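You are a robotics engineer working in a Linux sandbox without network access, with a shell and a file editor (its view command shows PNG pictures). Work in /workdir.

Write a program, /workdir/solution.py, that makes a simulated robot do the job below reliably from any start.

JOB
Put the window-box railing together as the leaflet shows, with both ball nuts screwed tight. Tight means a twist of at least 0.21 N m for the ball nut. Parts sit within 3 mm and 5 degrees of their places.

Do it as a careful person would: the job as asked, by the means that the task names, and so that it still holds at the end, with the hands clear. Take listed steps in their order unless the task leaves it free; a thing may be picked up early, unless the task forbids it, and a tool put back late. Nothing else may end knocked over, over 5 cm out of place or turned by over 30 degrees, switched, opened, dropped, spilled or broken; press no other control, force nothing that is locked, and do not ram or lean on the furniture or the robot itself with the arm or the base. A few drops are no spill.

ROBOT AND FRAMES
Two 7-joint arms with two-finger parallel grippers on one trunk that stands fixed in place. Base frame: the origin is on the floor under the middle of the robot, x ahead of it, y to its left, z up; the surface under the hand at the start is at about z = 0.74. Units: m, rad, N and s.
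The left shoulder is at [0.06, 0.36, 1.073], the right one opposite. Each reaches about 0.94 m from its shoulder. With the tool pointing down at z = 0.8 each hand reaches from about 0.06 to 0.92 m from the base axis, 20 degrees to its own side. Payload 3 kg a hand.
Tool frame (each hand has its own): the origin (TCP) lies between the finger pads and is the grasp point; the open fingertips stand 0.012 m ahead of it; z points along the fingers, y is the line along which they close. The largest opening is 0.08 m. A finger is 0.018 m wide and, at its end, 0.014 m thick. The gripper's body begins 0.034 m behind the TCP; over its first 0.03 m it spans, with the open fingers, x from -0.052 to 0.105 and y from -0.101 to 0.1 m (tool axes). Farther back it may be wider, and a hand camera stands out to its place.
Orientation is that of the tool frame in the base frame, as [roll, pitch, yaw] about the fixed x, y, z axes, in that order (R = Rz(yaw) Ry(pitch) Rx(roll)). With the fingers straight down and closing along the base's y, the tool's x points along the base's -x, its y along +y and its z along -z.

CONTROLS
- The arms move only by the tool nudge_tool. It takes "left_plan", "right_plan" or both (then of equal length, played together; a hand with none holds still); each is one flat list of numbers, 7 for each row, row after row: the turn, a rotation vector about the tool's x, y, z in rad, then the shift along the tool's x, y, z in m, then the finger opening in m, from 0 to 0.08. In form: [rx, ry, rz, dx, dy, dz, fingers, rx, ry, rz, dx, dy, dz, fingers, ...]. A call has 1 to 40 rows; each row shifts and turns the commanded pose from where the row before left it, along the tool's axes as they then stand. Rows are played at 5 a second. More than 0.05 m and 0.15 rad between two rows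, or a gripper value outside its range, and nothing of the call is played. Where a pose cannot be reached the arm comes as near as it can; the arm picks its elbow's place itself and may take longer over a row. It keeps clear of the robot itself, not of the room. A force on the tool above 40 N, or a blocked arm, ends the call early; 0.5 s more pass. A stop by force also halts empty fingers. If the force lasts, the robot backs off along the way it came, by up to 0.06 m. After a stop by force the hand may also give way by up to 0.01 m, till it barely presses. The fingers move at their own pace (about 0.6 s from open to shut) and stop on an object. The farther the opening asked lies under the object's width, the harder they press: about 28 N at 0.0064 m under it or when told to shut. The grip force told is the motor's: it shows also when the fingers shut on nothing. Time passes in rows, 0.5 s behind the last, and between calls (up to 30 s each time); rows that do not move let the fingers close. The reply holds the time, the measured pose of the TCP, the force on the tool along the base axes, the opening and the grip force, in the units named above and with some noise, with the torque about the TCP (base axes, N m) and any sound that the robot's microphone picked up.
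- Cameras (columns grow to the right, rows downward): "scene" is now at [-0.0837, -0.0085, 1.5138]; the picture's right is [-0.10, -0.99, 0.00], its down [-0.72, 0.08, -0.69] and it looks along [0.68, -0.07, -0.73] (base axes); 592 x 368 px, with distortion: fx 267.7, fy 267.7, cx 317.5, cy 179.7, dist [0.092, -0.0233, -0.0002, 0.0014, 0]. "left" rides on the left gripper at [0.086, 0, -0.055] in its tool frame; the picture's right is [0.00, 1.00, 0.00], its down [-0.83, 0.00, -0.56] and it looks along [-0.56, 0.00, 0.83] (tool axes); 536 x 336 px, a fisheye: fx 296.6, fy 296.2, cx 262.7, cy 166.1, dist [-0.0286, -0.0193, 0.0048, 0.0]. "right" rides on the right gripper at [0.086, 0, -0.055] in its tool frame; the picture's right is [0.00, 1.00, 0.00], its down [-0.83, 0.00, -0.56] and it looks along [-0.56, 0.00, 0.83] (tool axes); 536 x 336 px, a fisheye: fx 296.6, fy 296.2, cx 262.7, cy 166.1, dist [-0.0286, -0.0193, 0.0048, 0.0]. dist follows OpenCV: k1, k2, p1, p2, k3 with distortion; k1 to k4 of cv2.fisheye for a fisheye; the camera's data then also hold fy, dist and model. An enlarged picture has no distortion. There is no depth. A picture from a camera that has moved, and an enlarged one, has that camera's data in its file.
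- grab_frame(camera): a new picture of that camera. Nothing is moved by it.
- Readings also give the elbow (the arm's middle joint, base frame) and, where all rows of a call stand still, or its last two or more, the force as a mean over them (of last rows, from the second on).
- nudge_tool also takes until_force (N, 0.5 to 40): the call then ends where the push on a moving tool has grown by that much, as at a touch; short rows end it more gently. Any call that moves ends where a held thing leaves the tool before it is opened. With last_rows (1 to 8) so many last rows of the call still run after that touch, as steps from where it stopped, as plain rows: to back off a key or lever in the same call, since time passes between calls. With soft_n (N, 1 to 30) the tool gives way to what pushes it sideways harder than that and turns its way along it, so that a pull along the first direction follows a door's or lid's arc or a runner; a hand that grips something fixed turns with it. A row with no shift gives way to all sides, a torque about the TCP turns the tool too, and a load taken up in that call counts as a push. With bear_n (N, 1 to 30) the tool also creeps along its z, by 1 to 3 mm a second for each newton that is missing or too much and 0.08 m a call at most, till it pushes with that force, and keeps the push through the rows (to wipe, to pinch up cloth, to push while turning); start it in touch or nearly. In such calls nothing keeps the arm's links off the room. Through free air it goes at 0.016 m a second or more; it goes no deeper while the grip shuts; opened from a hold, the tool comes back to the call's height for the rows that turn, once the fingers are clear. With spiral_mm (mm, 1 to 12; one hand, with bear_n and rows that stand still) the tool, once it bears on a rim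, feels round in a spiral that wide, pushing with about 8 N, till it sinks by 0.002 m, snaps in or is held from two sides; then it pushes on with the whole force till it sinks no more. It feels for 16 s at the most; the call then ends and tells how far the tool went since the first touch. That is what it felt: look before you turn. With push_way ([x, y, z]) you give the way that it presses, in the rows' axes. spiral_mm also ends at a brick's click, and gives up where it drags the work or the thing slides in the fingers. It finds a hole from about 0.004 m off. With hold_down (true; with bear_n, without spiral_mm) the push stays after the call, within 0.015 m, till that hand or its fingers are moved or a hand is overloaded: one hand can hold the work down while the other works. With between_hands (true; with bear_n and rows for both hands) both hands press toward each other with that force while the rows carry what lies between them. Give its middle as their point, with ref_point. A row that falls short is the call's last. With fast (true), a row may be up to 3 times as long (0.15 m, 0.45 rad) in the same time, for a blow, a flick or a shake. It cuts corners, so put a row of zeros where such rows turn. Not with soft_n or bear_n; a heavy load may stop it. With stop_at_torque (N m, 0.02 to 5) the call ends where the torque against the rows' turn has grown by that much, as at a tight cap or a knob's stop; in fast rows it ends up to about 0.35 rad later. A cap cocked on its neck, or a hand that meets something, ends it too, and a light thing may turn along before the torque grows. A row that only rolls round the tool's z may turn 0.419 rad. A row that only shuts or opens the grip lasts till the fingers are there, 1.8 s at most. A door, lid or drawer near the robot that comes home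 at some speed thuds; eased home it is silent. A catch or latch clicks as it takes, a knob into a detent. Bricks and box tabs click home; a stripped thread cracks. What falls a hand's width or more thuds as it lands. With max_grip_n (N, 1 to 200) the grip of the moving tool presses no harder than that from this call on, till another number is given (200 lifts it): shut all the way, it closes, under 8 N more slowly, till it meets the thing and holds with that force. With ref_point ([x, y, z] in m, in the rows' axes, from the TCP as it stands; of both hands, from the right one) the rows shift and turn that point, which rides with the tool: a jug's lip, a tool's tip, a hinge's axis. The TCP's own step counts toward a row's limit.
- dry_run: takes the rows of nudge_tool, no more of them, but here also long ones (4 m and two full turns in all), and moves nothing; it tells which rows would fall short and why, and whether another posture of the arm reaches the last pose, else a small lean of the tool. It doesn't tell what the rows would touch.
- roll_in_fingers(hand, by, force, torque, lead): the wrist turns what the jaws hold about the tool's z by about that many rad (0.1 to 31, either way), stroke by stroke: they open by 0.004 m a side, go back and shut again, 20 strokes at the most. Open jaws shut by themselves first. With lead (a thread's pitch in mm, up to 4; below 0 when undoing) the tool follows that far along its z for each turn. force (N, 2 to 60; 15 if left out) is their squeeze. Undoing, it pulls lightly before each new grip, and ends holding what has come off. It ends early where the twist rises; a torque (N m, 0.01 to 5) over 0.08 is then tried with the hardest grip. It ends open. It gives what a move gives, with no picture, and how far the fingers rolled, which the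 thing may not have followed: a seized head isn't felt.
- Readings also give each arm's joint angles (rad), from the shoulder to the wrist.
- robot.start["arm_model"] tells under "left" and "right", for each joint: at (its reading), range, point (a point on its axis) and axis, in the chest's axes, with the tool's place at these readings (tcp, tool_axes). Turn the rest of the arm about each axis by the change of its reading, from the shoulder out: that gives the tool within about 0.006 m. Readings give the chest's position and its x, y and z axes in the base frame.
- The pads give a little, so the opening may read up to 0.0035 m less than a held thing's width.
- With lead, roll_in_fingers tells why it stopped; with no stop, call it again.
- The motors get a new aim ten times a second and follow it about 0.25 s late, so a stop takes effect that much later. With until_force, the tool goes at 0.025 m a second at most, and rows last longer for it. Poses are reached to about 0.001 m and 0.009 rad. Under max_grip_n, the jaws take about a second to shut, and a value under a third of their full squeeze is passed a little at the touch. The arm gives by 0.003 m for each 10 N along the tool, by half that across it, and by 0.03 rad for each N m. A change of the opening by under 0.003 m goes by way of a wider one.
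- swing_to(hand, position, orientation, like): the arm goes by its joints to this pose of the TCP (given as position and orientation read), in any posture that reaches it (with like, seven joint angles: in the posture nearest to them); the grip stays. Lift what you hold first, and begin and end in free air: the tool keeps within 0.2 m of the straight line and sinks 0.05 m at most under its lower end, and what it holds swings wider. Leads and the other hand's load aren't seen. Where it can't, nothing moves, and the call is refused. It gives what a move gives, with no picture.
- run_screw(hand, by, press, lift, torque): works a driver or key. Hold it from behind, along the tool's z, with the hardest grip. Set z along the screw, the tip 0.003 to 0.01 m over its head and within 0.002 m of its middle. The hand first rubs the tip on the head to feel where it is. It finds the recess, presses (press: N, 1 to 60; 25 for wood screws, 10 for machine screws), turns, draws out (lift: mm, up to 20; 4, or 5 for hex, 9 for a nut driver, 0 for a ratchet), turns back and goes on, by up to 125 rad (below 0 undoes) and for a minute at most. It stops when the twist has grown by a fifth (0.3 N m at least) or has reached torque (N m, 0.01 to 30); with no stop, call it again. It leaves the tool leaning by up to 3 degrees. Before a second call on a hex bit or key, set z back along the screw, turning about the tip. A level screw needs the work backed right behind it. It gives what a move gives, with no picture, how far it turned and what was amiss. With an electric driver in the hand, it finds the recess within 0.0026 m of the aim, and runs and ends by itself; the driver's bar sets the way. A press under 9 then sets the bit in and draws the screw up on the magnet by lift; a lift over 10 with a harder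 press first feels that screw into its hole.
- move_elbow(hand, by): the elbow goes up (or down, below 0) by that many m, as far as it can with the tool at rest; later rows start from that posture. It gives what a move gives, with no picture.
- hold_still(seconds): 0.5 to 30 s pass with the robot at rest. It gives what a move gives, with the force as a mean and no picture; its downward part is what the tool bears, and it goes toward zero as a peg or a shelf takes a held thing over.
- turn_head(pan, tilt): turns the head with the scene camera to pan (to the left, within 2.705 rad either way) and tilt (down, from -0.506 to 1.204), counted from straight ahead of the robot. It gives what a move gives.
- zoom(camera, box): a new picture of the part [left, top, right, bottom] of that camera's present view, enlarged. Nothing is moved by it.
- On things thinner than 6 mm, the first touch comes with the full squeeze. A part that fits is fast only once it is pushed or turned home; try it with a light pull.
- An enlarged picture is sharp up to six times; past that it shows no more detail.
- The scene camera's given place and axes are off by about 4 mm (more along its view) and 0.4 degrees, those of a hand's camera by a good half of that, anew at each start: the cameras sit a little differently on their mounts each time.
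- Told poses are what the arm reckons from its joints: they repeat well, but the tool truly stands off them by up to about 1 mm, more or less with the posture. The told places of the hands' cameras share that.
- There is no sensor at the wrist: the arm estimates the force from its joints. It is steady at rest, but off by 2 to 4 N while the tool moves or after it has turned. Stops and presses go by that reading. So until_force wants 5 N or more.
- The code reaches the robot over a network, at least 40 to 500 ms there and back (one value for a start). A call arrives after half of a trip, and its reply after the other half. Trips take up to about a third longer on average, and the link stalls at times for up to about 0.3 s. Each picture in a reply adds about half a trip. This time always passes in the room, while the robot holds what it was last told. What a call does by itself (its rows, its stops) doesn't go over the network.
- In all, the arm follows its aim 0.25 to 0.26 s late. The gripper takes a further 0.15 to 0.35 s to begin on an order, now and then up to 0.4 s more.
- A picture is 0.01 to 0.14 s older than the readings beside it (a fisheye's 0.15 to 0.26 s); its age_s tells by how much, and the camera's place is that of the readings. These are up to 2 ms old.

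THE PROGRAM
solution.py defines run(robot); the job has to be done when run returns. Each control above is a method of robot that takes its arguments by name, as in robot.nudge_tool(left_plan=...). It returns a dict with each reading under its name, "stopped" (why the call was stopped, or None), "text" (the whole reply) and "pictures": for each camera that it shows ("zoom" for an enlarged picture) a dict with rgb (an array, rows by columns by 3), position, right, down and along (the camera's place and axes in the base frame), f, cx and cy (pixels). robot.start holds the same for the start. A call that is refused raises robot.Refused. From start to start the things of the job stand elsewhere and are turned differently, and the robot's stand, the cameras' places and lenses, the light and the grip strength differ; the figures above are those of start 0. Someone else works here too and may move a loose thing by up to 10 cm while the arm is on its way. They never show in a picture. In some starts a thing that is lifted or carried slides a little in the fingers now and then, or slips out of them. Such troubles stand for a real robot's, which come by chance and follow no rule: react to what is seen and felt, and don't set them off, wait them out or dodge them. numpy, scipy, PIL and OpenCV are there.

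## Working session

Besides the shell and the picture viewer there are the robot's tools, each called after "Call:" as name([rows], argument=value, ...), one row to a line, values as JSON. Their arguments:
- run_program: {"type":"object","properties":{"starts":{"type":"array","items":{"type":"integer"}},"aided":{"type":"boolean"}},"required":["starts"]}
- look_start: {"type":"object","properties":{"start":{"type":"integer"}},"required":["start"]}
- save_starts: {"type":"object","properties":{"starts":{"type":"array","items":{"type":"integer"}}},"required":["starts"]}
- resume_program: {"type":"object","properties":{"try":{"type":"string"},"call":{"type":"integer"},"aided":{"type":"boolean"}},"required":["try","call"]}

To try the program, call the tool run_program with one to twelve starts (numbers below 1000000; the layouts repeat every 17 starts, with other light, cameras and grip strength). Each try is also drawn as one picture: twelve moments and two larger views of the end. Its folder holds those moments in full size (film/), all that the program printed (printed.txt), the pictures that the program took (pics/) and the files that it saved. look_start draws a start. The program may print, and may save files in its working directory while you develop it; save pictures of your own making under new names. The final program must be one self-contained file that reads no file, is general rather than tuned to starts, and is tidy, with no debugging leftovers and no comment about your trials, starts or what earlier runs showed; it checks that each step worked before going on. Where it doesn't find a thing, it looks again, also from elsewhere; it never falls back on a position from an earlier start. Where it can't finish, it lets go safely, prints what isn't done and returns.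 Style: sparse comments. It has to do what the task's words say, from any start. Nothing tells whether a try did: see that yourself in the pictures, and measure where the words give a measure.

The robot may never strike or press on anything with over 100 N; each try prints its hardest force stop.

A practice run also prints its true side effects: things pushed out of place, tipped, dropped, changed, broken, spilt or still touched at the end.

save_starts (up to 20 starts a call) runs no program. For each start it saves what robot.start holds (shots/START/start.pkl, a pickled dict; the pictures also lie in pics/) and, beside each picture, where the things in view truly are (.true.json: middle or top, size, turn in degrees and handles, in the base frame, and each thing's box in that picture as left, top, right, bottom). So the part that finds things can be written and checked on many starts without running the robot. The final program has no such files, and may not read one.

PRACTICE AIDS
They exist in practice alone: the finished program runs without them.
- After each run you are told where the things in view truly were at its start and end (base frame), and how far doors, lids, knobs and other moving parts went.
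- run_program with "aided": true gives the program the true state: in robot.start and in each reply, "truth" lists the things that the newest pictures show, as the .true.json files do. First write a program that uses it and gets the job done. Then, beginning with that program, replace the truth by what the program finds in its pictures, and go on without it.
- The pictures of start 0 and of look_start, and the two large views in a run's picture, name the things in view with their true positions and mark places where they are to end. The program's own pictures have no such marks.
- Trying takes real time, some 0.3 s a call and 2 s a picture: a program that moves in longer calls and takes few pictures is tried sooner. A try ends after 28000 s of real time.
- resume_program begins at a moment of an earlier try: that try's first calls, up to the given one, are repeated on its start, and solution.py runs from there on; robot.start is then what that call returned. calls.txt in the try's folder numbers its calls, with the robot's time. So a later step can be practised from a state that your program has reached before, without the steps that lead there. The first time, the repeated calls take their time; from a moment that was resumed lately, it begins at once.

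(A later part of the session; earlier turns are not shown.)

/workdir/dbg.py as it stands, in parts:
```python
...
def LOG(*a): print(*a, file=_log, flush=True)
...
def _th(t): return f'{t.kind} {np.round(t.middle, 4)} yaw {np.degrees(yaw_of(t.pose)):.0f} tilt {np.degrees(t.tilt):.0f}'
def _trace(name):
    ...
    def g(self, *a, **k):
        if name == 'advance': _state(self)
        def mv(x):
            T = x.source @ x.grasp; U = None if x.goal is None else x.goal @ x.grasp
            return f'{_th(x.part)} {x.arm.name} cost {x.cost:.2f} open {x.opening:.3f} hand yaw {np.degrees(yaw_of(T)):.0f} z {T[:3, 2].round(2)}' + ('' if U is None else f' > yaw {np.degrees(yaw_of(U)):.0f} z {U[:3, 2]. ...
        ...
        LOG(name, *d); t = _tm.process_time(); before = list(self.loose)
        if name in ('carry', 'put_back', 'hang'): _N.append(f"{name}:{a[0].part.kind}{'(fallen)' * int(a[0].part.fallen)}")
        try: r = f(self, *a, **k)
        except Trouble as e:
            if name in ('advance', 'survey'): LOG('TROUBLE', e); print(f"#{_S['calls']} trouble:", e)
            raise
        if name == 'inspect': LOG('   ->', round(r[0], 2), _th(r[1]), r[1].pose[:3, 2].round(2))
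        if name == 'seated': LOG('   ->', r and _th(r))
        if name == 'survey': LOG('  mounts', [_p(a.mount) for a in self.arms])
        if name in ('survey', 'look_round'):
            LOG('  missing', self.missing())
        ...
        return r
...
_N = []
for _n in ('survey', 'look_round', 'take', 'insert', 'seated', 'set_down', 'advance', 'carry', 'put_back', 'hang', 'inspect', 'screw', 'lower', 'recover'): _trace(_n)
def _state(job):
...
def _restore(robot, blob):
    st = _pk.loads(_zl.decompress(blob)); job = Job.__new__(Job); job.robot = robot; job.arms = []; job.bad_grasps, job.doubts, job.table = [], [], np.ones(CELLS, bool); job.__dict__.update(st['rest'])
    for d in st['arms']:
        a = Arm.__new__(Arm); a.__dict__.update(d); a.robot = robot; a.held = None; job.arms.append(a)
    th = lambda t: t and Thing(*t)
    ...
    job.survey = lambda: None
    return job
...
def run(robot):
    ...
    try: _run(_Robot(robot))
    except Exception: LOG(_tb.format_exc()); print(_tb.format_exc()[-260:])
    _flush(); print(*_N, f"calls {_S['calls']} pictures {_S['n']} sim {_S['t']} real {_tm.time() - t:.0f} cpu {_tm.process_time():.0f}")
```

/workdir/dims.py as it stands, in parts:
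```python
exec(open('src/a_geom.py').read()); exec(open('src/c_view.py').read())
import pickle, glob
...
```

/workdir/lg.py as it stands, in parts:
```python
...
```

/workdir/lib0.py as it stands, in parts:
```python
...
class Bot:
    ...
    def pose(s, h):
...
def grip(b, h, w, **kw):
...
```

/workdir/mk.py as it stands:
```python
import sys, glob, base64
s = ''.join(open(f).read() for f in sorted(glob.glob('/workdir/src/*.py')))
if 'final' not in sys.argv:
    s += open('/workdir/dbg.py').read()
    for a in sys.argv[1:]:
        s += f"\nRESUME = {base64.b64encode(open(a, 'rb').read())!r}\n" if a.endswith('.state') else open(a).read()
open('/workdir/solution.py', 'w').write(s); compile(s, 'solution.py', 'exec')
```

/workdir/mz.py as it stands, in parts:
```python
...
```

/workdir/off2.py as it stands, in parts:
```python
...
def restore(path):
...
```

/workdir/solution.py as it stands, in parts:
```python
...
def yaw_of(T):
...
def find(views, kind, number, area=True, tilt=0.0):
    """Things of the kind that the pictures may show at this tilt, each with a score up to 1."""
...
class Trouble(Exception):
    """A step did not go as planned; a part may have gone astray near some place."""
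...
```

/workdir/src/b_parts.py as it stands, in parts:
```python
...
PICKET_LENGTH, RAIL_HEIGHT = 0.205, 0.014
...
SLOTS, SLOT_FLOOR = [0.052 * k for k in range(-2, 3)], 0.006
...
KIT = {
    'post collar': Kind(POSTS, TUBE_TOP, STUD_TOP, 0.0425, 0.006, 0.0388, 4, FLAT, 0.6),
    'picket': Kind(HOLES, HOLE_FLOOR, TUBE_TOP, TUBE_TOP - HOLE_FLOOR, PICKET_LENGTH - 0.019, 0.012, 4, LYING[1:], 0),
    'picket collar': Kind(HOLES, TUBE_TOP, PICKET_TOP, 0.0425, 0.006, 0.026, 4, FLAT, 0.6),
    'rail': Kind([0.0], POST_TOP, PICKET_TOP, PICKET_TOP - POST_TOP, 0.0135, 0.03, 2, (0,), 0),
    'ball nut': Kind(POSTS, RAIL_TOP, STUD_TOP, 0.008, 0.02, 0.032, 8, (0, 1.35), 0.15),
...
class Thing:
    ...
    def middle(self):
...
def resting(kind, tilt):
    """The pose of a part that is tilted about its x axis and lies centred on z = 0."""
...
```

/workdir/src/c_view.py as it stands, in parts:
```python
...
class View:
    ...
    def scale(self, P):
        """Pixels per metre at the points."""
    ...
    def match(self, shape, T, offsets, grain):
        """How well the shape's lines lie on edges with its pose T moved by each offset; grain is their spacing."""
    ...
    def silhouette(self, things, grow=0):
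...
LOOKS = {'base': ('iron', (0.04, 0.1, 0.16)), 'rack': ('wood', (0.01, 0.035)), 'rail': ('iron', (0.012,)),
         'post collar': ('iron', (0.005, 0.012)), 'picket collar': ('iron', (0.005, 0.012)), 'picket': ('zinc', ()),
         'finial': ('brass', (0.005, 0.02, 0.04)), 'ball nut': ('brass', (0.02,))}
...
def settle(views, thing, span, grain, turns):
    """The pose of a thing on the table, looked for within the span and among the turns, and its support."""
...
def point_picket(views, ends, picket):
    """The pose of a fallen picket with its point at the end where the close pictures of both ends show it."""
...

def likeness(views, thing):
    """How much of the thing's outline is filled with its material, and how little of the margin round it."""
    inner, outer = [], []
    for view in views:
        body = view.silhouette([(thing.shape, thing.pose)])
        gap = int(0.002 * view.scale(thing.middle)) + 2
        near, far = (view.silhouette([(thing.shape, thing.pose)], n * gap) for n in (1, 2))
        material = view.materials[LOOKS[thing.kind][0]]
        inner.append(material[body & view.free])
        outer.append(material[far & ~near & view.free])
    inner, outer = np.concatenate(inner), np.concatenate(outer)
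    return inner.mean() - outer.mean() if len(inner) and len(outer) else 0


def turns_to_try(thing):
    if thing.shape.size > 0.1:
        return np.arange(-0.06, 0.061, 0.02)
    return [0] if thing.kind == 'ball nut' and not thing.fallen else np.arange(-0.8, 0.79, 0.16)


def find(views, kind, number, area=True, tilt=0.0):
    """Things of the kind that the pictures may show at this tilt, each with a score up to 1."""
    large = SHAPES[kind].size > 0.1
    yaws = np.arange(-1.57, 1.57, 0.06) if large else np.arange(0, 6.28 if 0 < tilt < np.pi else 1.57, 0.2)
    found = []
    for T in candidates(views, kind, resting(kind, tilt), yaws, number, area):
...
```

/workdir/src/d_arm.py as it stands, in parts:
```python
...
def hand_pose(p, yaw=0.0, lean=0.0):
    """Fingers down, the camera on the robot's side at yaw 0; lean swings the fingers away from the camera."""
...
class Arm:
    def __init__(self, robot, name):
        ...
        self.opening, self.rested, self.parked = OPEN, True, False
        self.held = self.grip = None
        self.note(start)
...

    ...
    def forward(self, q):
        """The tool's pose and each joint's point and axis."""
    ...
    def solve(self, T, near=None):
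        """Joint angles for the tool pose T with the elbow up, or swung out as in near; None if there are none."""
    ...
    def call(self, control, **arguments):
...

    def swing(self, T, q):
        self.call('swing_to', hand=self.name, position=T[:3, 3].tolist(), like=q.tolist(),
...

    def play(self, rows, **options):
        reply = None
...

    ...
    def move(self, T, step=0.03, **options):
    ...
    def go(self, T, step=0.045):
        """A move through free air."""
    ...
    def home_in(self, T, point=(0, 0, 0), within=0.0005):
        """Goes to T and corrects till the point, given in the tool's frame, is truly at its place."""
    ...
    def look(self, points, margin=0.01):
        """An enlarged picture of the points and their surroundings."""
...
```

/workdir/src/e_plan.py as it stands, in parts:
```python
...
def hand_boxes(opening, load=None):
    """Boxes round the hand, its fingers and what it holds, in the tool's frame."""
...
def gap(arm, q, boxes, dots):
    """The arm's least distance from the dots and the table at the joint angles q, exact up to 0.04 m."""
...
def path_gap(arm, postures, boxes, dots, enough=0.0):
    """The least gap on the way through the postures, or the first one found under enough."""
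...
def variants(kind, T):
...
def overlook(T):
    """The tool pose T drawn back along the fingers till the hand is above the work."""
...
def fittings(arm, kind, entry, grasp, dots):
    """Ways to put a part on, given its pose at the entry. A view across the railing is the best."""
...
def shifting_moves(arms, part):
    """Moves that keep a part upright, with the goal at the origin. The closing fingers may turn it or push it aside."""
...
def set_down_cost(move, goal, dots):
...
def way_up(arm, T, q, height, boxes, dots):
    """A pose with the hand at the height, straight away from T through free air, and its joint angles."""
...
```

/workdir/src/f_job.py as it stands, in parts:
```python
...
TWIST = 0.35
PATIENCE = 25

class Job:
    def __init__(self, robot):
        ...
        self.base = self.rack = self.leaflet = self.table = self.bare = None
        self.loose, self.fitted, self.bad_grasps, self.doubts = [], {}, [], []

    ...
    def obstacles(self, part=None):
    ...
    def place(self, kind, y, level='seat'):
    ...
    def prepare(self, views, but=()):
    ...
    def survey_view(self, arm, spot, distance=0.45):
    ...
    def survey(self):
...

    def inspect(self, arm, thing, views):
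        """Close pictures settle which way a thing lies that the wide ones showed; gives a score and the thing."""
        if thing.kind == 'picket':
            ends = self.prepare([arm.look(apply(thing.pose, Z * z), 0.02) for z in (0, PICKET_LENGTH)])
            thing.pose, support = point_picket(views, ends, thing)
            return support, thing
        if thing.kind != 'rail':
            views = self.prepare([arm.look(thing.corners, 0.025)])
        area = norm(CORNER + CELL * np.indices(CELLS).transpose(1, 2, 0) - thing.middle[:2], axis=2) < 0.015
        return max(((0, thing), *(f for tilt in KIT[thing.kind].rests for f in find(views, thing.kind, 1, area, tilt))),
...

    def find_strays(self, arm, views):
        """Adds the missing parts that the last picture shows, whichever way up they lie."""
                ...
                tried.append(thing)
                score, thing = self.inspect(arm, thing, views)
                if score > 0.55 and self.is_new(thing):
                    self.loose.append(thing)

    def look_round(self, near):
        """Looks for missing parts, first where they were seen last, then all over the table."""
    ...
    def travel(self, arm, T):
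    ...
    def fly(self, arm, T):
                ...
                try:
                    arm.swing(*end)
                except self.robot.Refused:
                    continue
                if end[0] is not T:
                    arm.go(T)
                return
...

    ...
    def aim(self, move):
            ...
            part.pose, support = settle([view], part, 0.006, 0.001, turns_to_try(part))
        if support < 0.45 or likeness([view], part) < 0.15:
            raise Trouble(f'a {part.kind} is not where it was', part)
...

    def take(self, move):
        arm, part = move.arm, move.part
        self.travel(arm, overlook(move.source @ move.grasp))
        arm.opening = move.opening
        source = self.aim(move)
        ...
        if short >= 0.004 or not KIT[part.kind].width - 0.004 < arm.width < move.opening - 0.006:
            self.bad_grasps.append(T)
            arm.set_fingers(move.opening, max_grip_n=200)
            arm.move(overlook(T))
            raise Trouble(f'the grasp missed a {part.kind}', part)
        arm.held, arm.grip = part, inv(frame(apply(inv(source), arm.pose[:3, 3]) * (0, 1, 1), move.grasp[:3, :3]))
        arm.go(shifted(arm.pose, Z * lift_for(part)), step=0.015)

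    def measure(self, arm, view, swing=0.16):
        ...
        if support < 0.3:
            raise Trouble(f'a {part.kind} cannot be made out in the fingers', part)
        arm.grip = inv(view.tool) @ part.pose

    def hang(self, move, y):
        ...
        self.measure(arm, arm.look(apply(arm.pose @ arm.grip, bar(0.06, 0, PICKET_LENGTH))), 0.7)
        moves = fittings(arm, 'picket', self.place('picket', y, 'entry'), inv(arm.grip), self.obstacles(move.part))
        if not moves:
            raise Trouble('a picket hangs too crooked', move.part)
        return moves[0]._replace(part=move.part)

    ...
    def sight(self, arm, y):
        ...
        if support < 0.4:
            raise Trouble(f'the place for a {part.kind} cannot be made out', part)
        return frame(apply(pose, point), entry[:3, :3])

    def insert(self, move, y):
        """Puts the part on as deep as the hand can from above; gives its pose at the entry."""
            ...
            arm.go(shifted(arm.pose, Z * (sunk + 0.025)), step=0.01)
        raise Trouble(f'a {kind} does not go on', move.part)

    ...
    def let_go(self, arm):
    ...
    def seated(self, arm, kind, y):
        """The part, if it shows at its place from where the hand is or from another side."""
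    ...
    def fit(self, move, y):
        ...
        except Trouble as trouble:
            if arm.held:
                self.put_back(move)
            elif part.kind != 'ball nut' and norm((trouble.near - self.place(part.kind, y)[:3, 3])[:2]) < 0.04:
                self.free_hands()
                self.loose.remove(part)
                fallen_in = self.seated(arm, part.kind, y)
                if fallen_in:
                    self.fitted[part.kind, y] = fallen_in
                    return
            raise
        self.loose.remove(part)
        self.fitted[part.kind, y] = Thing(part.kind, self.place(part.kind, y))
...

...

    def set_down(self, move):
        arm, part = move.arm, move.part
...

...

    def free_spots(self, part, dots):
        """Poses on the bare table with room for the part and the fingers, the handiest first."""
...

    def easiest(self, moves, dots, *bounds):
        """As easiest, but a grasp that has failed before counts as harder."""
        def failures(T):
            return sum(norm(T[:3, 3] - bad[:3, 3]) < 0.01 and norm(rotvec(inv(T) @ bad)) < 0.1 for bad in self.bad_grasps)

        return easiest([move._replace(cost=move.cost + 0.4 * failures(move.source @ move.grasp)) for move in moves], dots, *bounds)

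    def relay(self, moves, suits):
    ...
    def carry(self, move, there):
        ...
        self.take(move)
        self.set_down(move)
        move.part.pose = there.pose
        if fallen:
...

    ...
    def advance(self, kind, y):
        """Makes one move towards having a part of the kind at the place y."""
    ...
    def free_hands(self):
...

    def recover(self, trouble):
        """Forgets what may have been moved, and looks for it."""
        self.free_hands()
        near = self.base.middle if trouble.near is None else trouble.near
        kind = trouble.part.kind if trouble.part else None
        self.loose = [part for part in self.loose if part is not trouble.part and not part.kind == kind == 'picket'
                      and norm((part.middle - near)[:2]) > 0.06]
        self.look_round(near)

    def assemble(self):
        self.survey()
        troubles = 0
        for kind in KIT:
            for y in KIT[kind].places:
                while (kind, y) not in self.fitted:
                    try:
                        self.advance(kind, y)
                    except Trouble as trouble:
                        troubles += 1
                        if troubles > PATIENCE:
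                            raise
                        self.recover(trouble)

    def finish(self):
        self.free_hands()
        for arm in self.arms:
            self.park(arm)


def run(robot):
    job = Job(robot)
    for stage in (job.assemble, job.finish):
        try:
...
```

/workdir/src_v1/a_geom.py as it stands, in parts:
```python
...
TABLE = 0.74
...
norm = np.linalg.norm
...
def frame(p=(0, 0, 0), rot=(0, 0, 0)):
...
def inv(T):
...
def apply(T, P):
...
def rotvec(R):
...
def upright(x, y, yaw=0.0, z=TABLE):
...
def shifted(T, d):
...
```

```bash
cd /workdir && cat > t15.py <<'EOF'
import glob, re, numpy as np
rows = []
for f in glob.glob('runs/020_*/log.txt'):
    last = {}
    for l in open(f):
        m = re.match(r'  #\d+ [\d.]+ (\w+) (\w) .*p(\[.*?\]) w([\d.]+).* q(\[.*?\])', l)
        if m:
            p, q = np.array(eval(m[3])), np.array(eval(m[5]))
            if m[1] == 'swing' and m[2] in last: rows.append((round(abs(q[4] - last[m[2]][1][4]), 1), round(np.linalg.norm(p - last[m[2]][0]), 2), float(m[4]), last[m[2]][1].tolist(), q.tolist()))
            last[m[2]] = p, q
print(len(rows)); rows.sort(reverse=True)
for r in rows[:10]: print(r)
print([r for r in rows if r[2] < 0.04 and r[0] > 1.8][:8])
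EOF
python3 t15.py; cat > t14.py <<'EOF'
from off2 import *
job = restore('runs/020_start16/s0087.state'); a = job.arms[0]
for z in (1.0, 1.1): print(a.solve(hand_pose((0.59 - 0.005, 0.275, z), np.pi, -0.3)), a.solve(hand_pose((0.585, 0.275, z), 0, 0.3)))
EOF
python3 t14.py; grep -E "^take" runs/020_start5/log.txt | sed -n 5p;  grep -E "^take" runs/020_start15/log.txt | sed -n 3,4p; grep -E "^take" runs/020_start12/log.txt | sed -n 5,7p; ls runs/020_start16 | grep -E "inspect.jpg" | head -8
```

```text
1040
(np.float64(4.3), np.float64(0.31), 0.0328, [0.1, 1.3, 0.3, 1.6, -2.5], [-0.0, 1.6, 0.9, 0.6, 1.8])
(np.float64(4.3), np.float64(0.07), 0.0365, [-0.2, 1.4, 0.7, 1.3, 2.0], [0.1, 1.0, -0.3, 1.6, -2.3])
(np.float64(3.5), np.float64(0.57), 0.0311, [0.1, 1.3, -0.2, 0.9, -2.5], [-0.0, 2.6, 0.3, 1.0, 1.0])
(np.float64(3.3), np.float64(0.56), 0.025, [-0.0, 2.0, 0.7, 0.7, 1.7], [0.1, 1.7, -0.7, 0.8, -1.6])
(np.float64(3.2), np.float64(0.53), 0.0385, [0.2, 2.3, 0.7, 1.2, 1.2], [0.0, 1.1, -0.5, 1.0, -2.0])
(np.float64(3.2), np.float64(0.49), 0.0386, [0.0, 1.9, 0.3, 1.1, 0.9], [0.1, 0.9, -0.3, 1.1, -2.3])
(np.float64(3.0), np.float64(0.67), 0.0383, [-0.0, 1.5, 0.0, 1.1, 0.7], [0.0, 1.1, -0.0, 1.3, -2.3])
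(np.float64(3.0), np.float64(0.15), 0.0499, [0.3, 1.8, 1.0, 1.4, 0.9], [0.0, 1.0, 0.3, 1.5, -2.1])
(np.float64(3.0), np.float64(0.15), 0.038, [0.1, 2.2, -0.2, 0.9, -1.3], [-0.0, 1.8, 0.2, 1.0, 1.7])
(np.float64(2.9), np.float64(0.66), 0.036, [0.1, 1.8, -0.7, 0.8, -1.6], [-0.0, 1.6, 0.5, 1.1, 1.3])
[(np.float64(4.3), np.float64(0.31), 0.0328, [0.1, 1.3, 0.3, 1.6, -2.5], [-0.0, 1.6, 0.9, 0.6, 1.8]), (np.float64(4.3), np.float64(0.07), 0.0365, [-0.2, 1.4, 0.7, 1.3, 2.0], [0.1, 1.0, -0.3, 1.6, -2.3]), (np.float64(3.5), np.float64(0.57), 0.0311, [0.1, 1.3, -0.2, 0.9, -2.5], [-0.0, 2.6, 0.3, 1.0, 1.0]), (np.float64(3.3), np.float64(0.56), 0.025, [-0.0, 2.0, 0.7, 0.7, 1.7], [0.1, 1.7, -0.7, 0.8, -1.6]), (np.float64(3.2), np.float64(0.53), 0.0385, [0.2, 2.3, 0.7, 1.2, 1.2], [0.0, 1.1, -0.5, 1.0, -2.0]), (np.float64(3.2), np.float64(0.49), 0.0386, [0.0, 1.9, 0.3, 1.1, 0.9], [0.1, 0.9, -0.3, 1.1, -2.3]), (np.float64(3.0), np.float64(0.67), 0.0383, [-0.0, 1.5, 0.0, 1.1, 0.7], [0.0, 1.1, -0.0, 1.3, -2.3]), (np.float64(3.0), np.float64(0.15), 0.038, [0.1, 2.2, -0.2, 0.9, -1.3], [-0.0, 1.8, 0.2, 1.0, 1.7])]
[ 0.92906656  0.96645782  0.          0.81776581 -0.25840881  1.18627496 -2.13538978] [ 0.92910021  0.96626244  0.          0.81813903 -0.25843298  1.18611185  1.00628618]
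None None
take finial [0.7943 0.0123 0.7677] yaw 2 tilt 0 left cost 0.59 open 0.042 hand yaw -178 z [ 0.15  0.01 -0.99] > yaw -180 z [ 0.15  0.   -0.99] at [0.621 0.095 0.74 ]
take picket collar [ 0.7901 -0.1766  0.7484] yaw 17 tilt 0 right cost 1.34 open 0.036 hand yaw 107 z [-0.15  0.5  -0.85] > yaw 0 z [ 0.52  0.   -0.85] at [ 0.595 -0.081  0.74 ]
take finial [ 0.8322 -0.0421  0.7677] yaw 55 tilt 0 right cost 1.08 open 0.047 hand yaw -20 z [ 0.38 -0.14 -0.91] > yaw 0 z [ 0.41  0.   -0.91] at [ 0.595 -0.081  0.74 ]
take finial [ 0.8215 -0.2561  0.7677] yaw 63 tilt 0 right cost 1.35 open 0.047 hand yaw -102 z [ 0.11  0.51 -0.85] > yaw 0 z [-0.52 -0.   -0.85] at [0.496 0.079 0.74 ]
take picket collar [0.8613 0.0055 0.7484] yaw 45 tilt 0 right cost 3.00 open 0.080 hand yaw 60 z [ 0.33  0.56 -0.76] > yaw 0 z [ 0.64  0.   -0.76] at [ 0.621 -0.13   0.74 ]
take picket collar [ 0.739  -0.1976  1.2722] yaw 153 tilt 0 right cost 0.73 open 0.046 hand yaw -27 z [ 0.36 -0.19 -0.91] > yaw 0 z [ 0.41  0.   -0.91] at [ 0.621 -0.13   0.74 ]
v026_inspect.jpg
v027_inspect.jpg
v029_inspect.jpg
v031_inspect.jpg
v033_inspect.jpg
v035_inspect.jpg
v037_inspect.jpg
v040_inspect.jpg
```

```bash
cd /workdir && python3 mz.py pics/a.png 5 300 runs/020_start16/v025_survey_view.jpg runs/020_start16/v026_inspect.jpg runs/020_start16/v029_inspect.jpg runs/020_start16/v031_inspect.jpg runs/020_start16/v037_inspect.jpg; cat > t14.py <<'EOF'
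from off2 import *
job = restore(sorted(glob.glob('runs/020_start15/s*.state'))[-1]); a = job.arms[0]
for p in job.loose:
    if norm(p.middle[:2] - (0.832, -0.042)) < 0.01: part = p
m = easiest(shifting_moves(job.arms, part), job.obstacles(part))[0]; a = m.arm
T = overlook(m.source @ m.grasp); q = a.solve(T); print(T[:3, 3], q, a.pose[:3, 3], a.joints, a.width)
dots = job.obstacles(); boxes = hand_boxes(0.08); print(gap(a, q, boxes, dots))
for h in (1.0, 1.04, 1.13, 1.28):
    s, e = way_up(a, a.pose, a.joints, h, boxes, dots), way_up(a, T, q, h, boxes, dots); print(h, s and s[0][:3, 3], e and e[0][:3, 3], s and e and path_gap(a, [s[1], e[1]], boxes, dots))
EOF
python3 t14.py
```

```text
[ 0.7487203  -0.01150016  0.96103535] [ 0.51688119  0.68405778  0.          1.43711321 -0.45225382  0.79257071 -1.98923819] [ 0.7054 -0.2158  1.3033] [-0.023  0.74   0.155  0.426  0.494  2.046  1.58 ] 0.0364
0.13242664387007305
1.0 [ 0.7054 -0.2158  1.3033] [ 0.7487203  -0.01150016  1.        ] -0.007844440461676412
1.04 [ 0.7054 -0.2158  1.3033] [ 0.7487203  -0.01150016  1.04      ] -0.0002717139562695963
1.13 [ 0.7054 -0.2158  1.3033] [ 0.7487203  -0.01150016  1.13      ] 0.0
1.28 [ 0.7054 -0.2158  1.3033] [0.61500358 0.03758382 1.28      ] 0.0
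```

View /workdir/pics/a.png

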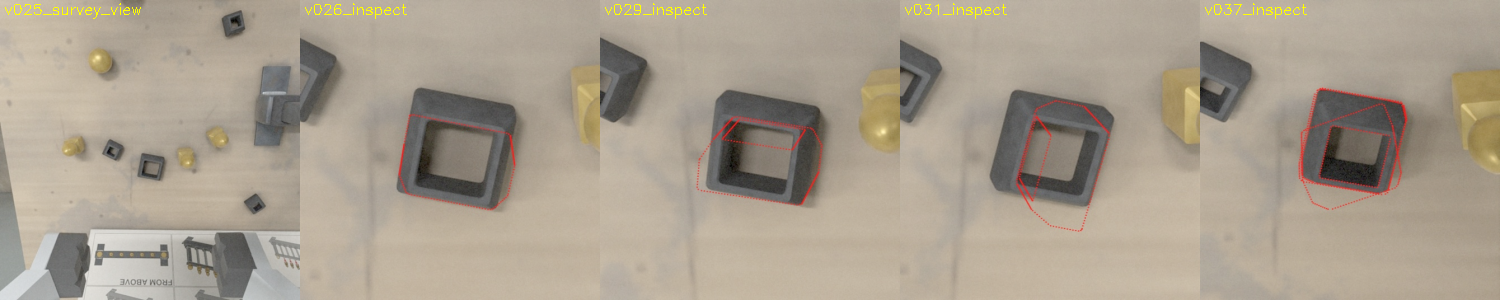

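```bash
cd /workdir && python3 - <<'EOF'
def sub(f, *pairs):
    s = open(f).read()
    for a, b in pairs:
        assert s.count(a) == 1, (s.count(a), a)
        s = s.replace(a, b)
    open(f, 'w').write(s)
open('ed.py', 'w').write('''def sub(f, *pairs):
    f = '/workdir/' + f; s = open(f).read()
    for a, b in pairs:
        assert s.count(a) == 1, (s.count(a), a)
        s = s.replace(a, b)
    open(f, 'w').write(s)
def cut(f, start, end, new):
    f = '/workdir/' + f; s = open(f).read(); assert s.count(start) == 1, (s.count(start), start)
    a = s.index(start); b = s.index(end, a + 1) if end else len(s)
    open(f, 'w').write(s[:a] + new + s[b:])
''')
EOF
python3 - <<'EOF'
import sys; sys.path.insert(0, '/workdir')
from ed import *
cut('src/d_arm.py', "    def swing(self", "    def play(", '''    def swing(self, q):
        """Goes by the joints to the posture q; where that is refused, in stages, or else row by row."""
        for stages in (1, 3):
            try:
                for like in np.linspace(self.joints, q, stages + 1)[1:]:
                    T = self.forward(like)[0]
                    self.call('swing_to', hand=self.name, position=T[:3, 3].tolist(), like=like.tolist(),
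                              orientation=Rotation.from_matrix(T[:3, :3]).as_euler('xyz').tolist())
                return
            except self.robot.Refused:
                pass
        for like in np.linspace(self.joints, q, int(np.abs(q - self.joints).max() / 0.5) + 2)[1:]:
            self.go(self.forward(like)[0])

''')
sub('src/d_arm.py', ("self.held = self.grip = None", "self.held = self.grip = self.origin = None"))
cut('src/c_view.py', "def likeness", "def turns_to_try", '''def likeness(views, thing):
    """How much of the thing's outline is filled with its material, and how little of the margin round it."""
    inner, outer = [], []
    for view in views:
        body = view.silhouette([(thing.shape, thing.pose)])
        gap = int(0.002 * view.scale(thing.middle)) + 2
        near, far = (view.silhouette([(thing.shape, thing.pose)], n * gap) for n in (1, 2))
        material = view.materials[LOOKS[thing.kind][0]]
        inner.append(material[body & view.free if (body & view.free).sum() > 0.2 * body.sum() else body])
        outer.append(material[far & ~near & view.free])
    inner, outer = np.concatenate(inner), np.concatenate(outer)
    return inner.sum() / max(len(inner), 1) - outer.sum() / max(len(outer), 1)


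def identify(views, thing):
    """Tries each way that a small part may lie; gives the best score and the part lying so."""
    found = []
    for tilt in KIT[thing.kind].rests:
        other = Thing(thing.kind, upright(*thing.middle[:2]) @ resting(thing.kind, tilt))
        other.pose, support = settle(views, other, 0.012, 0.0015, np.arange(0, 6.28 if 0 < tilt < np.pi else 1.57, 0.13))
        found.append((support * min(1, likeness(views, other) / 0.4), other))
    return max(found, key=lambda f: f[0])


''')
cut('src/f_job.py', "    def inspect(", "    def find_strays", '''    def inspect(self, arm, thing, views):
        """Close pictures settle which way a thing lies that the wide ones showed; gives a score and the thing."""
        if thing.kind != 'picket':
            return identify(self.prepare([arm.look(thing.corners, 0.025)]), thing)
        ends = self.prepare([arm.look(apply(thing.pose, Z * z), 0.02) for z in (0, PICKET_LENGTH)])
        thing.pose, support = point_picket(views, ends, thing)
        return support, thing

''')
sub('src/f_job.py',
("                score, thing = self.inspect(arm, thing, views)\n                if score > 0.55 and", "                if thing.kind != 'rail':\n                    score, thing = self.inspect(arm, thing, views)\n                if score > 0.5 and"),
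('''                try:
                    arm.swing(*end)
                except self.robot.Refused:
                    continue
''', '''                arm.swing(end[1])
'''),
("        arm.held, arm.grip = part, inv(frame(apply(inv(source), arm.pose[:3, 3]) * (0, 1, 1), move.grasp[:3, :3]))\n",
 "        arm.held, arm.origin = part, source\n        arm.grip = inv(frame(apply(inv(source), arm.pose[:3, 3]) * (0, 1, 1), move.grasp[:3, :3]))\n"),
("            self.bad_grasps.append(T)\n", ""),
("        self.travel(arm, overlook(move.source @ move.grasp))\n", "        self.grasps.append(move.source @ move.grasp)\n        self.travel(arm, overlook(move.source @ move.grasp))\n"),
("self.loose, self.fitted, self.bad_grasps, self.doubts", "self.loose, self.fitted, self.grasps, self.doubts"),
('''        """As easiest, but a grasp that has failed before counts as harder."""
        def failures(T):
            return sum(norm(T[:3, 3] - bad[:3, 3]) < 0.01 and norm(rotvec(inv(T) @ bad)) < 0.1 for bad in self.bad_grasps)

        return easiest([move._replace(cost=move.cost + 0.4 * failures(move.source @ move.grasp)) for move in moves], dots, *bounds)
''', '''        """As easiest, but a grasp that has been tried before counts as harder."""
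        def tries(T):
            return sum(norm(T[:3, 3] - old[:3, 3]) < 0.006 and norm(T[:3, :3] - old[:3, :3]) < 0.15 for old in self.grasps[-6:])

        return easiest([move._replace(cost=move.cost + 0.3 * tries(move.source @ move.grasp)) for move in moves], dots, *bounds)
'''),
('''            if arm.held:
                self.put_back(move)
            elif part.kind != 'ball nut' and norm((trouble.near - self.place(part.kind, y)[:3, 3])[:2]) < 0.04:
                self.free_hands()
                self.loose.remove(part)
                fallen_in = self.seated(arm, part.kind, y)
                if fallen_in:
                    self.fitted[part.kind, y] = fallen_in
                    return
            raise
''', '''            if arm.held or part.kind == 'ball nut' or norm((trouble.near - self.place(part.kind, y)[:3, 3])[:2]) > 0.04:
                raise
            self.free_hands()
'''),
('''            if arm.held:
                self.let_go(arm)
            elif arm.opening < 0.005:
''', '''            if arm.held:
                self.put_back(arm)
            if arm.opening < 0.005:
'''),
("        if support < 0.45 or likeness([view], part) < 0.15:", "        if support < (0.45 if likeness([view], part) > 0.15 else 0.75):"),
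)
cut('src/f_job.py', "    def set_down(", "    def free_spots", '''    def set_down(self, arm, goal):
        self.travel(arm, shifted(goal, Z * 0.05) @ inv(arm.grip))
        arm.home_in(shifted(goal, Z * 0.04) @ inv(arm.grip), arm.grip[:3, 3], 0.001)
        arm.move(shifted(goal, -Z * 0.003) @ inv(arm.grip), step=0.005, until_force=7)
        self.let_go(arm)

    def put_back(self, arm):
        """Sets what the hand holds down where it came from, or else on what is below it."""
        part = arm.held
        try:
            self.set_down(arm, arm.origin)
        except Trouble:
            if arm.held:
                arm.move(shifted(arm.pose, Z * (TABLE - arm.pose[2, 3])), step=0.005, until_force=7)
                self.let_go(arm)
        self.loose.remove(part)

''')
sub('src/f_job.py', ("        self.set_down(move)\n", "        self.set_down(move.arm, move.goal)\n"),
("""        moves = fittings(arm, 'picket', self.place('picket', y, 'entry'), inv(arm.grip), self.obstacles(move.part))
""", """        grasp, dots = inv(arm.grip), self.obstacles(move.part)
        slots = [T for x in SLOTS for T in variants('picket', self.rack.pose @ frame((x, 0, SLOT_FLOOR)))]
        arm.origin = min(slots, key=lambda T: set_down_cost(move._replace(grasp=grasp), T, dots))
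        moves = fittings(arm, 'picket', self.place('picket', y, 'entry'), grasp, dots)
"""))
sub('dbg.py', ("job.bad_grasps, job.doubts", "job.grasps, job.doubts"),
("""if name in ('advance', 'survey'): LOG('TROUBLE', e); print(f"#{_S['calls']} trouble:", e)""",
 """if name in ('advance', 'survey'):
                LOG('TROUBLE', e); _N.append(f"#{_S['calls']}:{e};"); _T.append(str(e))
                if len(_T) >= 4 and len(set(_T[-4:])) == 1 and 'slipped' not in _T[-1]: raise SystemError('repeats')"""),
("_N = []", "_N = []; _T = []"),
("""if name in ('carry', 'put_back', 'hang'): _N.append(f"{name}:{a[0].part.kind}{'(fallen)' * int(a[0].part.fallen)}")""",
 """if name in ('carry', 'hang') and a[0].part.fallen: _N.append(f"{name}:{a[0].part.kind}(fallen);")"""),
("a.robot = robot; a.held = None;", "a.robot = robot; a.held = a.origin = None;"),
("print(_tb.format_exc()[-260:])", "print(_tb.format_exc()[-160:])"))
EOF
sed -i 's/job.bad_grasps/job.grasps/' t12.py t13.py; sed -n '/def fit(self/,/def set_down/p' src/f_job.py | head -50
```

```text
    def fit(self, move, y):
        arm, part = move.arm, move.part
        self.take(move)
        try:
            entry = self.insert(self.hang(move, y) if move.goal is None else move, y)
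            if part.kind == 'ball nut':
                self.screw(arm, entry)
            else:
                if 'collar' in part.kind:
                    self.lower(arm)
                self.let_go(arm)
        except Trouble as trouble:
            if arm.held or part.kind == 'ball nut' or norm((trouble.near - self.place(part.kind, y)[:3, 3])[:2]) > 0.04:
                raise
            self.free_hands()
        self.loose.remove(part)
        self.fitted[part.kind, y] = Thing(part.kind, self.place(part.kind, y))
        self.confirm(arm, part.kind, y)

    def confirm(self, arm, kind, y):
        """Checks the part just fitted. One that shows neither there nor anywhere else is taken to be on, with a doubt."""
        part = self.fitted.pop((kind, y))
        count = len(self.loose)
        seen = self.seated(arm, kind, y)
        if seen is None:
            self.look_round(part.middle)
            if any(other.kind == kind for other in self.loose[count:]):
                return
            self.doubts.append(f'a {kind} may not sit right')
        self.fitted[kind, y] = seen or part

    # ---- moving parts to where they can be taken

    def set_down(self, arm, goal):
```

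```bash
cd /workdir && python3 - <<'EOF'
from ed import *
sub('src/f_job.py',
("            raise Trouble(f'a {part.kind} cannot be made out in the fingers', part)", "            raise Trouble(f'a {part.kind} cannot be made out in the fingers', part, arm.origin[:3, 3])"),
("raise Trouble('a picket hangs too crooked', move.part)", "raise Trouble('a picket hangs too crooked', move.part, arm.origin[:3, 3])"),
("raise Trouble(f'the place for a {part.kind} cannot be made out', part)", "raise Trouble(f'the place for a {part.kind} cannot be made out')"),
("raise Trouble(f'a {kind} does not go on', move.part)", "raise Trouble(f'a {kind} does not go on')"),
('''                self.let_go(arm)
        self.loose.remove(part)

''', '''                self.let_go(arm)
            self.loose.remove(part)

'''),
("PATIENCE = 25", "PATIENCE = 20"),
("    def inspect(self", '''    def find_base_again(self):
        """Measures the base anew, in case it has been moved with all that is on it."""
        arm, railing = min(self.arms, key=lambda arm: arm.parked), [self.base, *self.fitted.values()]
        views = sum((self.survey_view(arm, apply(self.base.pose, (-0.03, y, 0)), 0.5) for y in (-0.1, 0.1)), [])
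        pose, support = settle(self.prepare(views, [self.base]), self.base, 0.012, 0.003, (-0.02, 0, 0.02))
        if support < 0.5:
            support, base = max([(0, None), *find(self.prepare(views, railing), 'base', 2, self.table)], key=lambda f: f[0])
            pose = base.pose if support > 0.4 else self.base.pose
        change = pose @ frame(rot=Z * np.pi * (abs(yaw_of(inv(self.base.pose) @ pose)) > 2)) @ inv(self.base.pose)
        for thing in railing:
            thing.pose = change @ thing.pose

    def inspect(self'''))
cut('src/f_job.py', "    def recover(self", "    def finish(self", '''    def recover(self, trouble):
        """Forgets what may have been moved, and looks for it."""
        self.free_hands()
        near, kind = trouble.near, trouble.part and trouble.part.kind
        if near is None:
            self.find_base_again()
            near = self.base.middle
        self.loose = [part for part in self.loose if part is not trouble.part and not part.kind == kind == 'picket'
                      and norm((part.middle - near)[:2]) > 0.06]
        self.look_round(near)

    def complete(self, kind, y):
        trouble = None
        for _ in range(PATIENCE):
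            try:
                if trouble:
                    self.recover(trouble)
                trouble = None
                self.advance(kind, y)
            except Trouble as latest:
                trouble = latest
            if (kind, y) in self.fitted:
                return
        raise trouble or Trouble(f'a {kind} does not get to its place')

    def assemble(self):
        self.survey()
        for kind in KIT:
            for y in KIT[kind].places:
                self.complete(kind, y)

''')
sub('dbg.py', ("'lower', 'recover')", "'lower', 'recover', 'find_base_again')"), ("if name == 'survey': LOG('  mounts'", "if name == 'find_base_again': LOG('  ', _th(self.base))\n        if name == 'survey': LOG('  mounts'"))
sub('src/f_job.py', ("""            for y in KIT[kind].places:
                self.complete(kind, y)
""", """            for y in KIT[kind].places:
                self.complete(kind, y)
"""), ("""        trouble = None
        for _ in range(PATIENCE):
            try:""", """        trouble = None
        for _ in range(PATIENCE):
            if (kind, y) in self.fitted:
                return
            try:"""), ("""                trouble = latest
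            if (kind, y) in self.fitted:
                return
""", """                trouble = latest
"""))
EOF
cat > exp6.py <<'EOF'

def _asm(self):
    self.complete('post collar', 0.175)
Job.assemble = _asm
EOF
python3 mk.py runs/020_start16/s0087.state exp6.py; grep -c . solution.py
```

```text
1394
```

Call:
resume_program(try="020_start16", call=87, aided=true)

```text
start 16: the program ran to its end; ended at 180 s after 29 calls; force stops 0; side effects: none; picture: runs/021_start16/film.png
truly, at the start (base frame, m): picket middle [0.464, 0.446, 0.848], turned -85.0 degrees; small collar middle [0.656, -0.323, 0.748], turned 152.0 degrees; finial middle [0.646, -0.381, 0.768], turned 8.0 degrees; picket middle [0.516, 0.451, 0.848], turned -85.0 degrees; small collar middle [0.48, 0.079, 0.748], turned 21.0 degrees; finial middle [0.385, -0.396, 0.768], turned 160.0 degrees; picket middle [0.568, 0.455, 0.848], turned -85.0 degrees; small collar middle [0.422, -0.156, 0.748], turned -35.0 degrees; finial middle [0.665, -0.206, 0.768], turned 95.0 degrees; picket middle [0.62, 0.46, 0.848], turned -85.0 degrees; small collar middle [0.474, -0.144, 0.748], turned -72.0 degrees; finial middle [0.728, 0.021, 0.768], turned -94.0 degrees; picket middle [0.671, 0.464, 0.848], turned -85.0 degrees; small collar middle [0.752, -0.083, 0.748], turned -141.0 degrees; finial middle [0.633, -0.159, 0.768], turned -150.0 degrees; top rail middle [0.424, 0.167, 0.747], turned -93.0 degrees
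truly, at the end (base frame, m): picket middle [0.464, 0.446, 0.848], turned -85.0 degrees; small collar middle [0.656, -0.323, 0.748], turned 152.0 degrees; finial middle [0.646, -0.381, 0.768], turned 8.0 degrees; picket middle [0.516, 0.451, 0.848], turned -85.0 degrees; small collar middle [0.48, 0.079, 0.748], turned 21.0 degrees; finial middle [0.385, -0.396, 0.768], turned 160.0 degrees; picket middle [0.568, 0.455, 0.848], turned -85.0 degrees; small collar middle [0.422, -0.156, 0.748], turned -35.0 degrees; finial middle [0.665, -0.206, 0.768], turned 95.0 degrees; picket middle [0.62, 0.46, 0.848], turned -85.0 degrees; small collar middle [0.474, -0.144, 0.748], turned -72.0 degrees; finial middle [0.728, 0.021, 0.768], turned -94.0 degrees; picket middle [0.671, 0.464, 0.848], turned -85.0 degrees; small collar middle [0.752, -0.083, 0.748], turned -141.0 degrees; finial middle [0.633, -0.159, 0.768], turned -150.0 degrees; top rail middle [0.424, 0.167, 0.747], turned -93.0 degrees
Not done: 5 x picket not fitted; 5 x picket collar not fitted; 1 x rail not fitted; 2 x ball nut not fitted; 5 x finial not fitted
calls 116 pictures 25 sim 179.5 real 47 cpu 2
```

```bash
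cd /workdir && python3 lg.py 021_start16 96 103
```

```text
#96 142.0 r 2 {g200} p[0.6643,-0.2599,0.7555] w0.0384 F[0.4,-0.2,1.4] q[0.1,2.0,0.5,0.4,1.4]
#97 142.9 r 2 p[0.6641,-0.26,0.7704] w0.0384 F[0.6,0.8,0.5] q[0.1,2.0,0.5,0.5,1.4]
insert
#98 144.8 r 6 p[0.6628,-0.2596,1.0003] w0.0384 F[-0.1,0.8,-0.7] q[0.0,2.0,0.4,0.9,1.6]
#99 swing_to REFUSED it found no way there; nothing moved
#100 147.3 swing r p[0.7058,-0.0815,1.0083] w0.0384 F[2.0,0.2,-0.5] q[0.0,1.6,0.2,1.0,0.4]
#101 149.7 swing r p[0.6811,0.1063,1.0057] w0.0384 F[4.2,0.1,1.0] q[0.0,1.2,-0.1,1.1,-0.9]
#102 152.1 swing r p[0.5888,0.2752,1.0001] w0.0384 F[4.8,-0.1,2.7] q[0.0,0.8,-0.3,1.2,-2.1]
#103 152.9 r 1 p[0.5883,0.2749,0.9859] w0.0384 F[4.8,-0.4,1.9] q[0.0,0.8,-0.3,1.2,-2.1]
fit v024_sight measure post collar d[0.3,0.4,-1.2,-6.9,-0.4,0.5] s 0.62 like 0.18
fit v024_sight measure post collar d[0.6,-1.5,2.8,-61.8,-0.8,-0.1] s 0.88 like 0.25
fit v024_sight sight base d[0.1,-0.1,-0.0,0.0,-0.0,-1.5] s 0.84
```

```bash
cd /workdir && python3 mk.py && rm -rf runs/020_start*/pics runs/019_start*/pics && df -h /workdir | tail -1
```

```text
/dev/vda        252G  2.5G   79G   4% /
```

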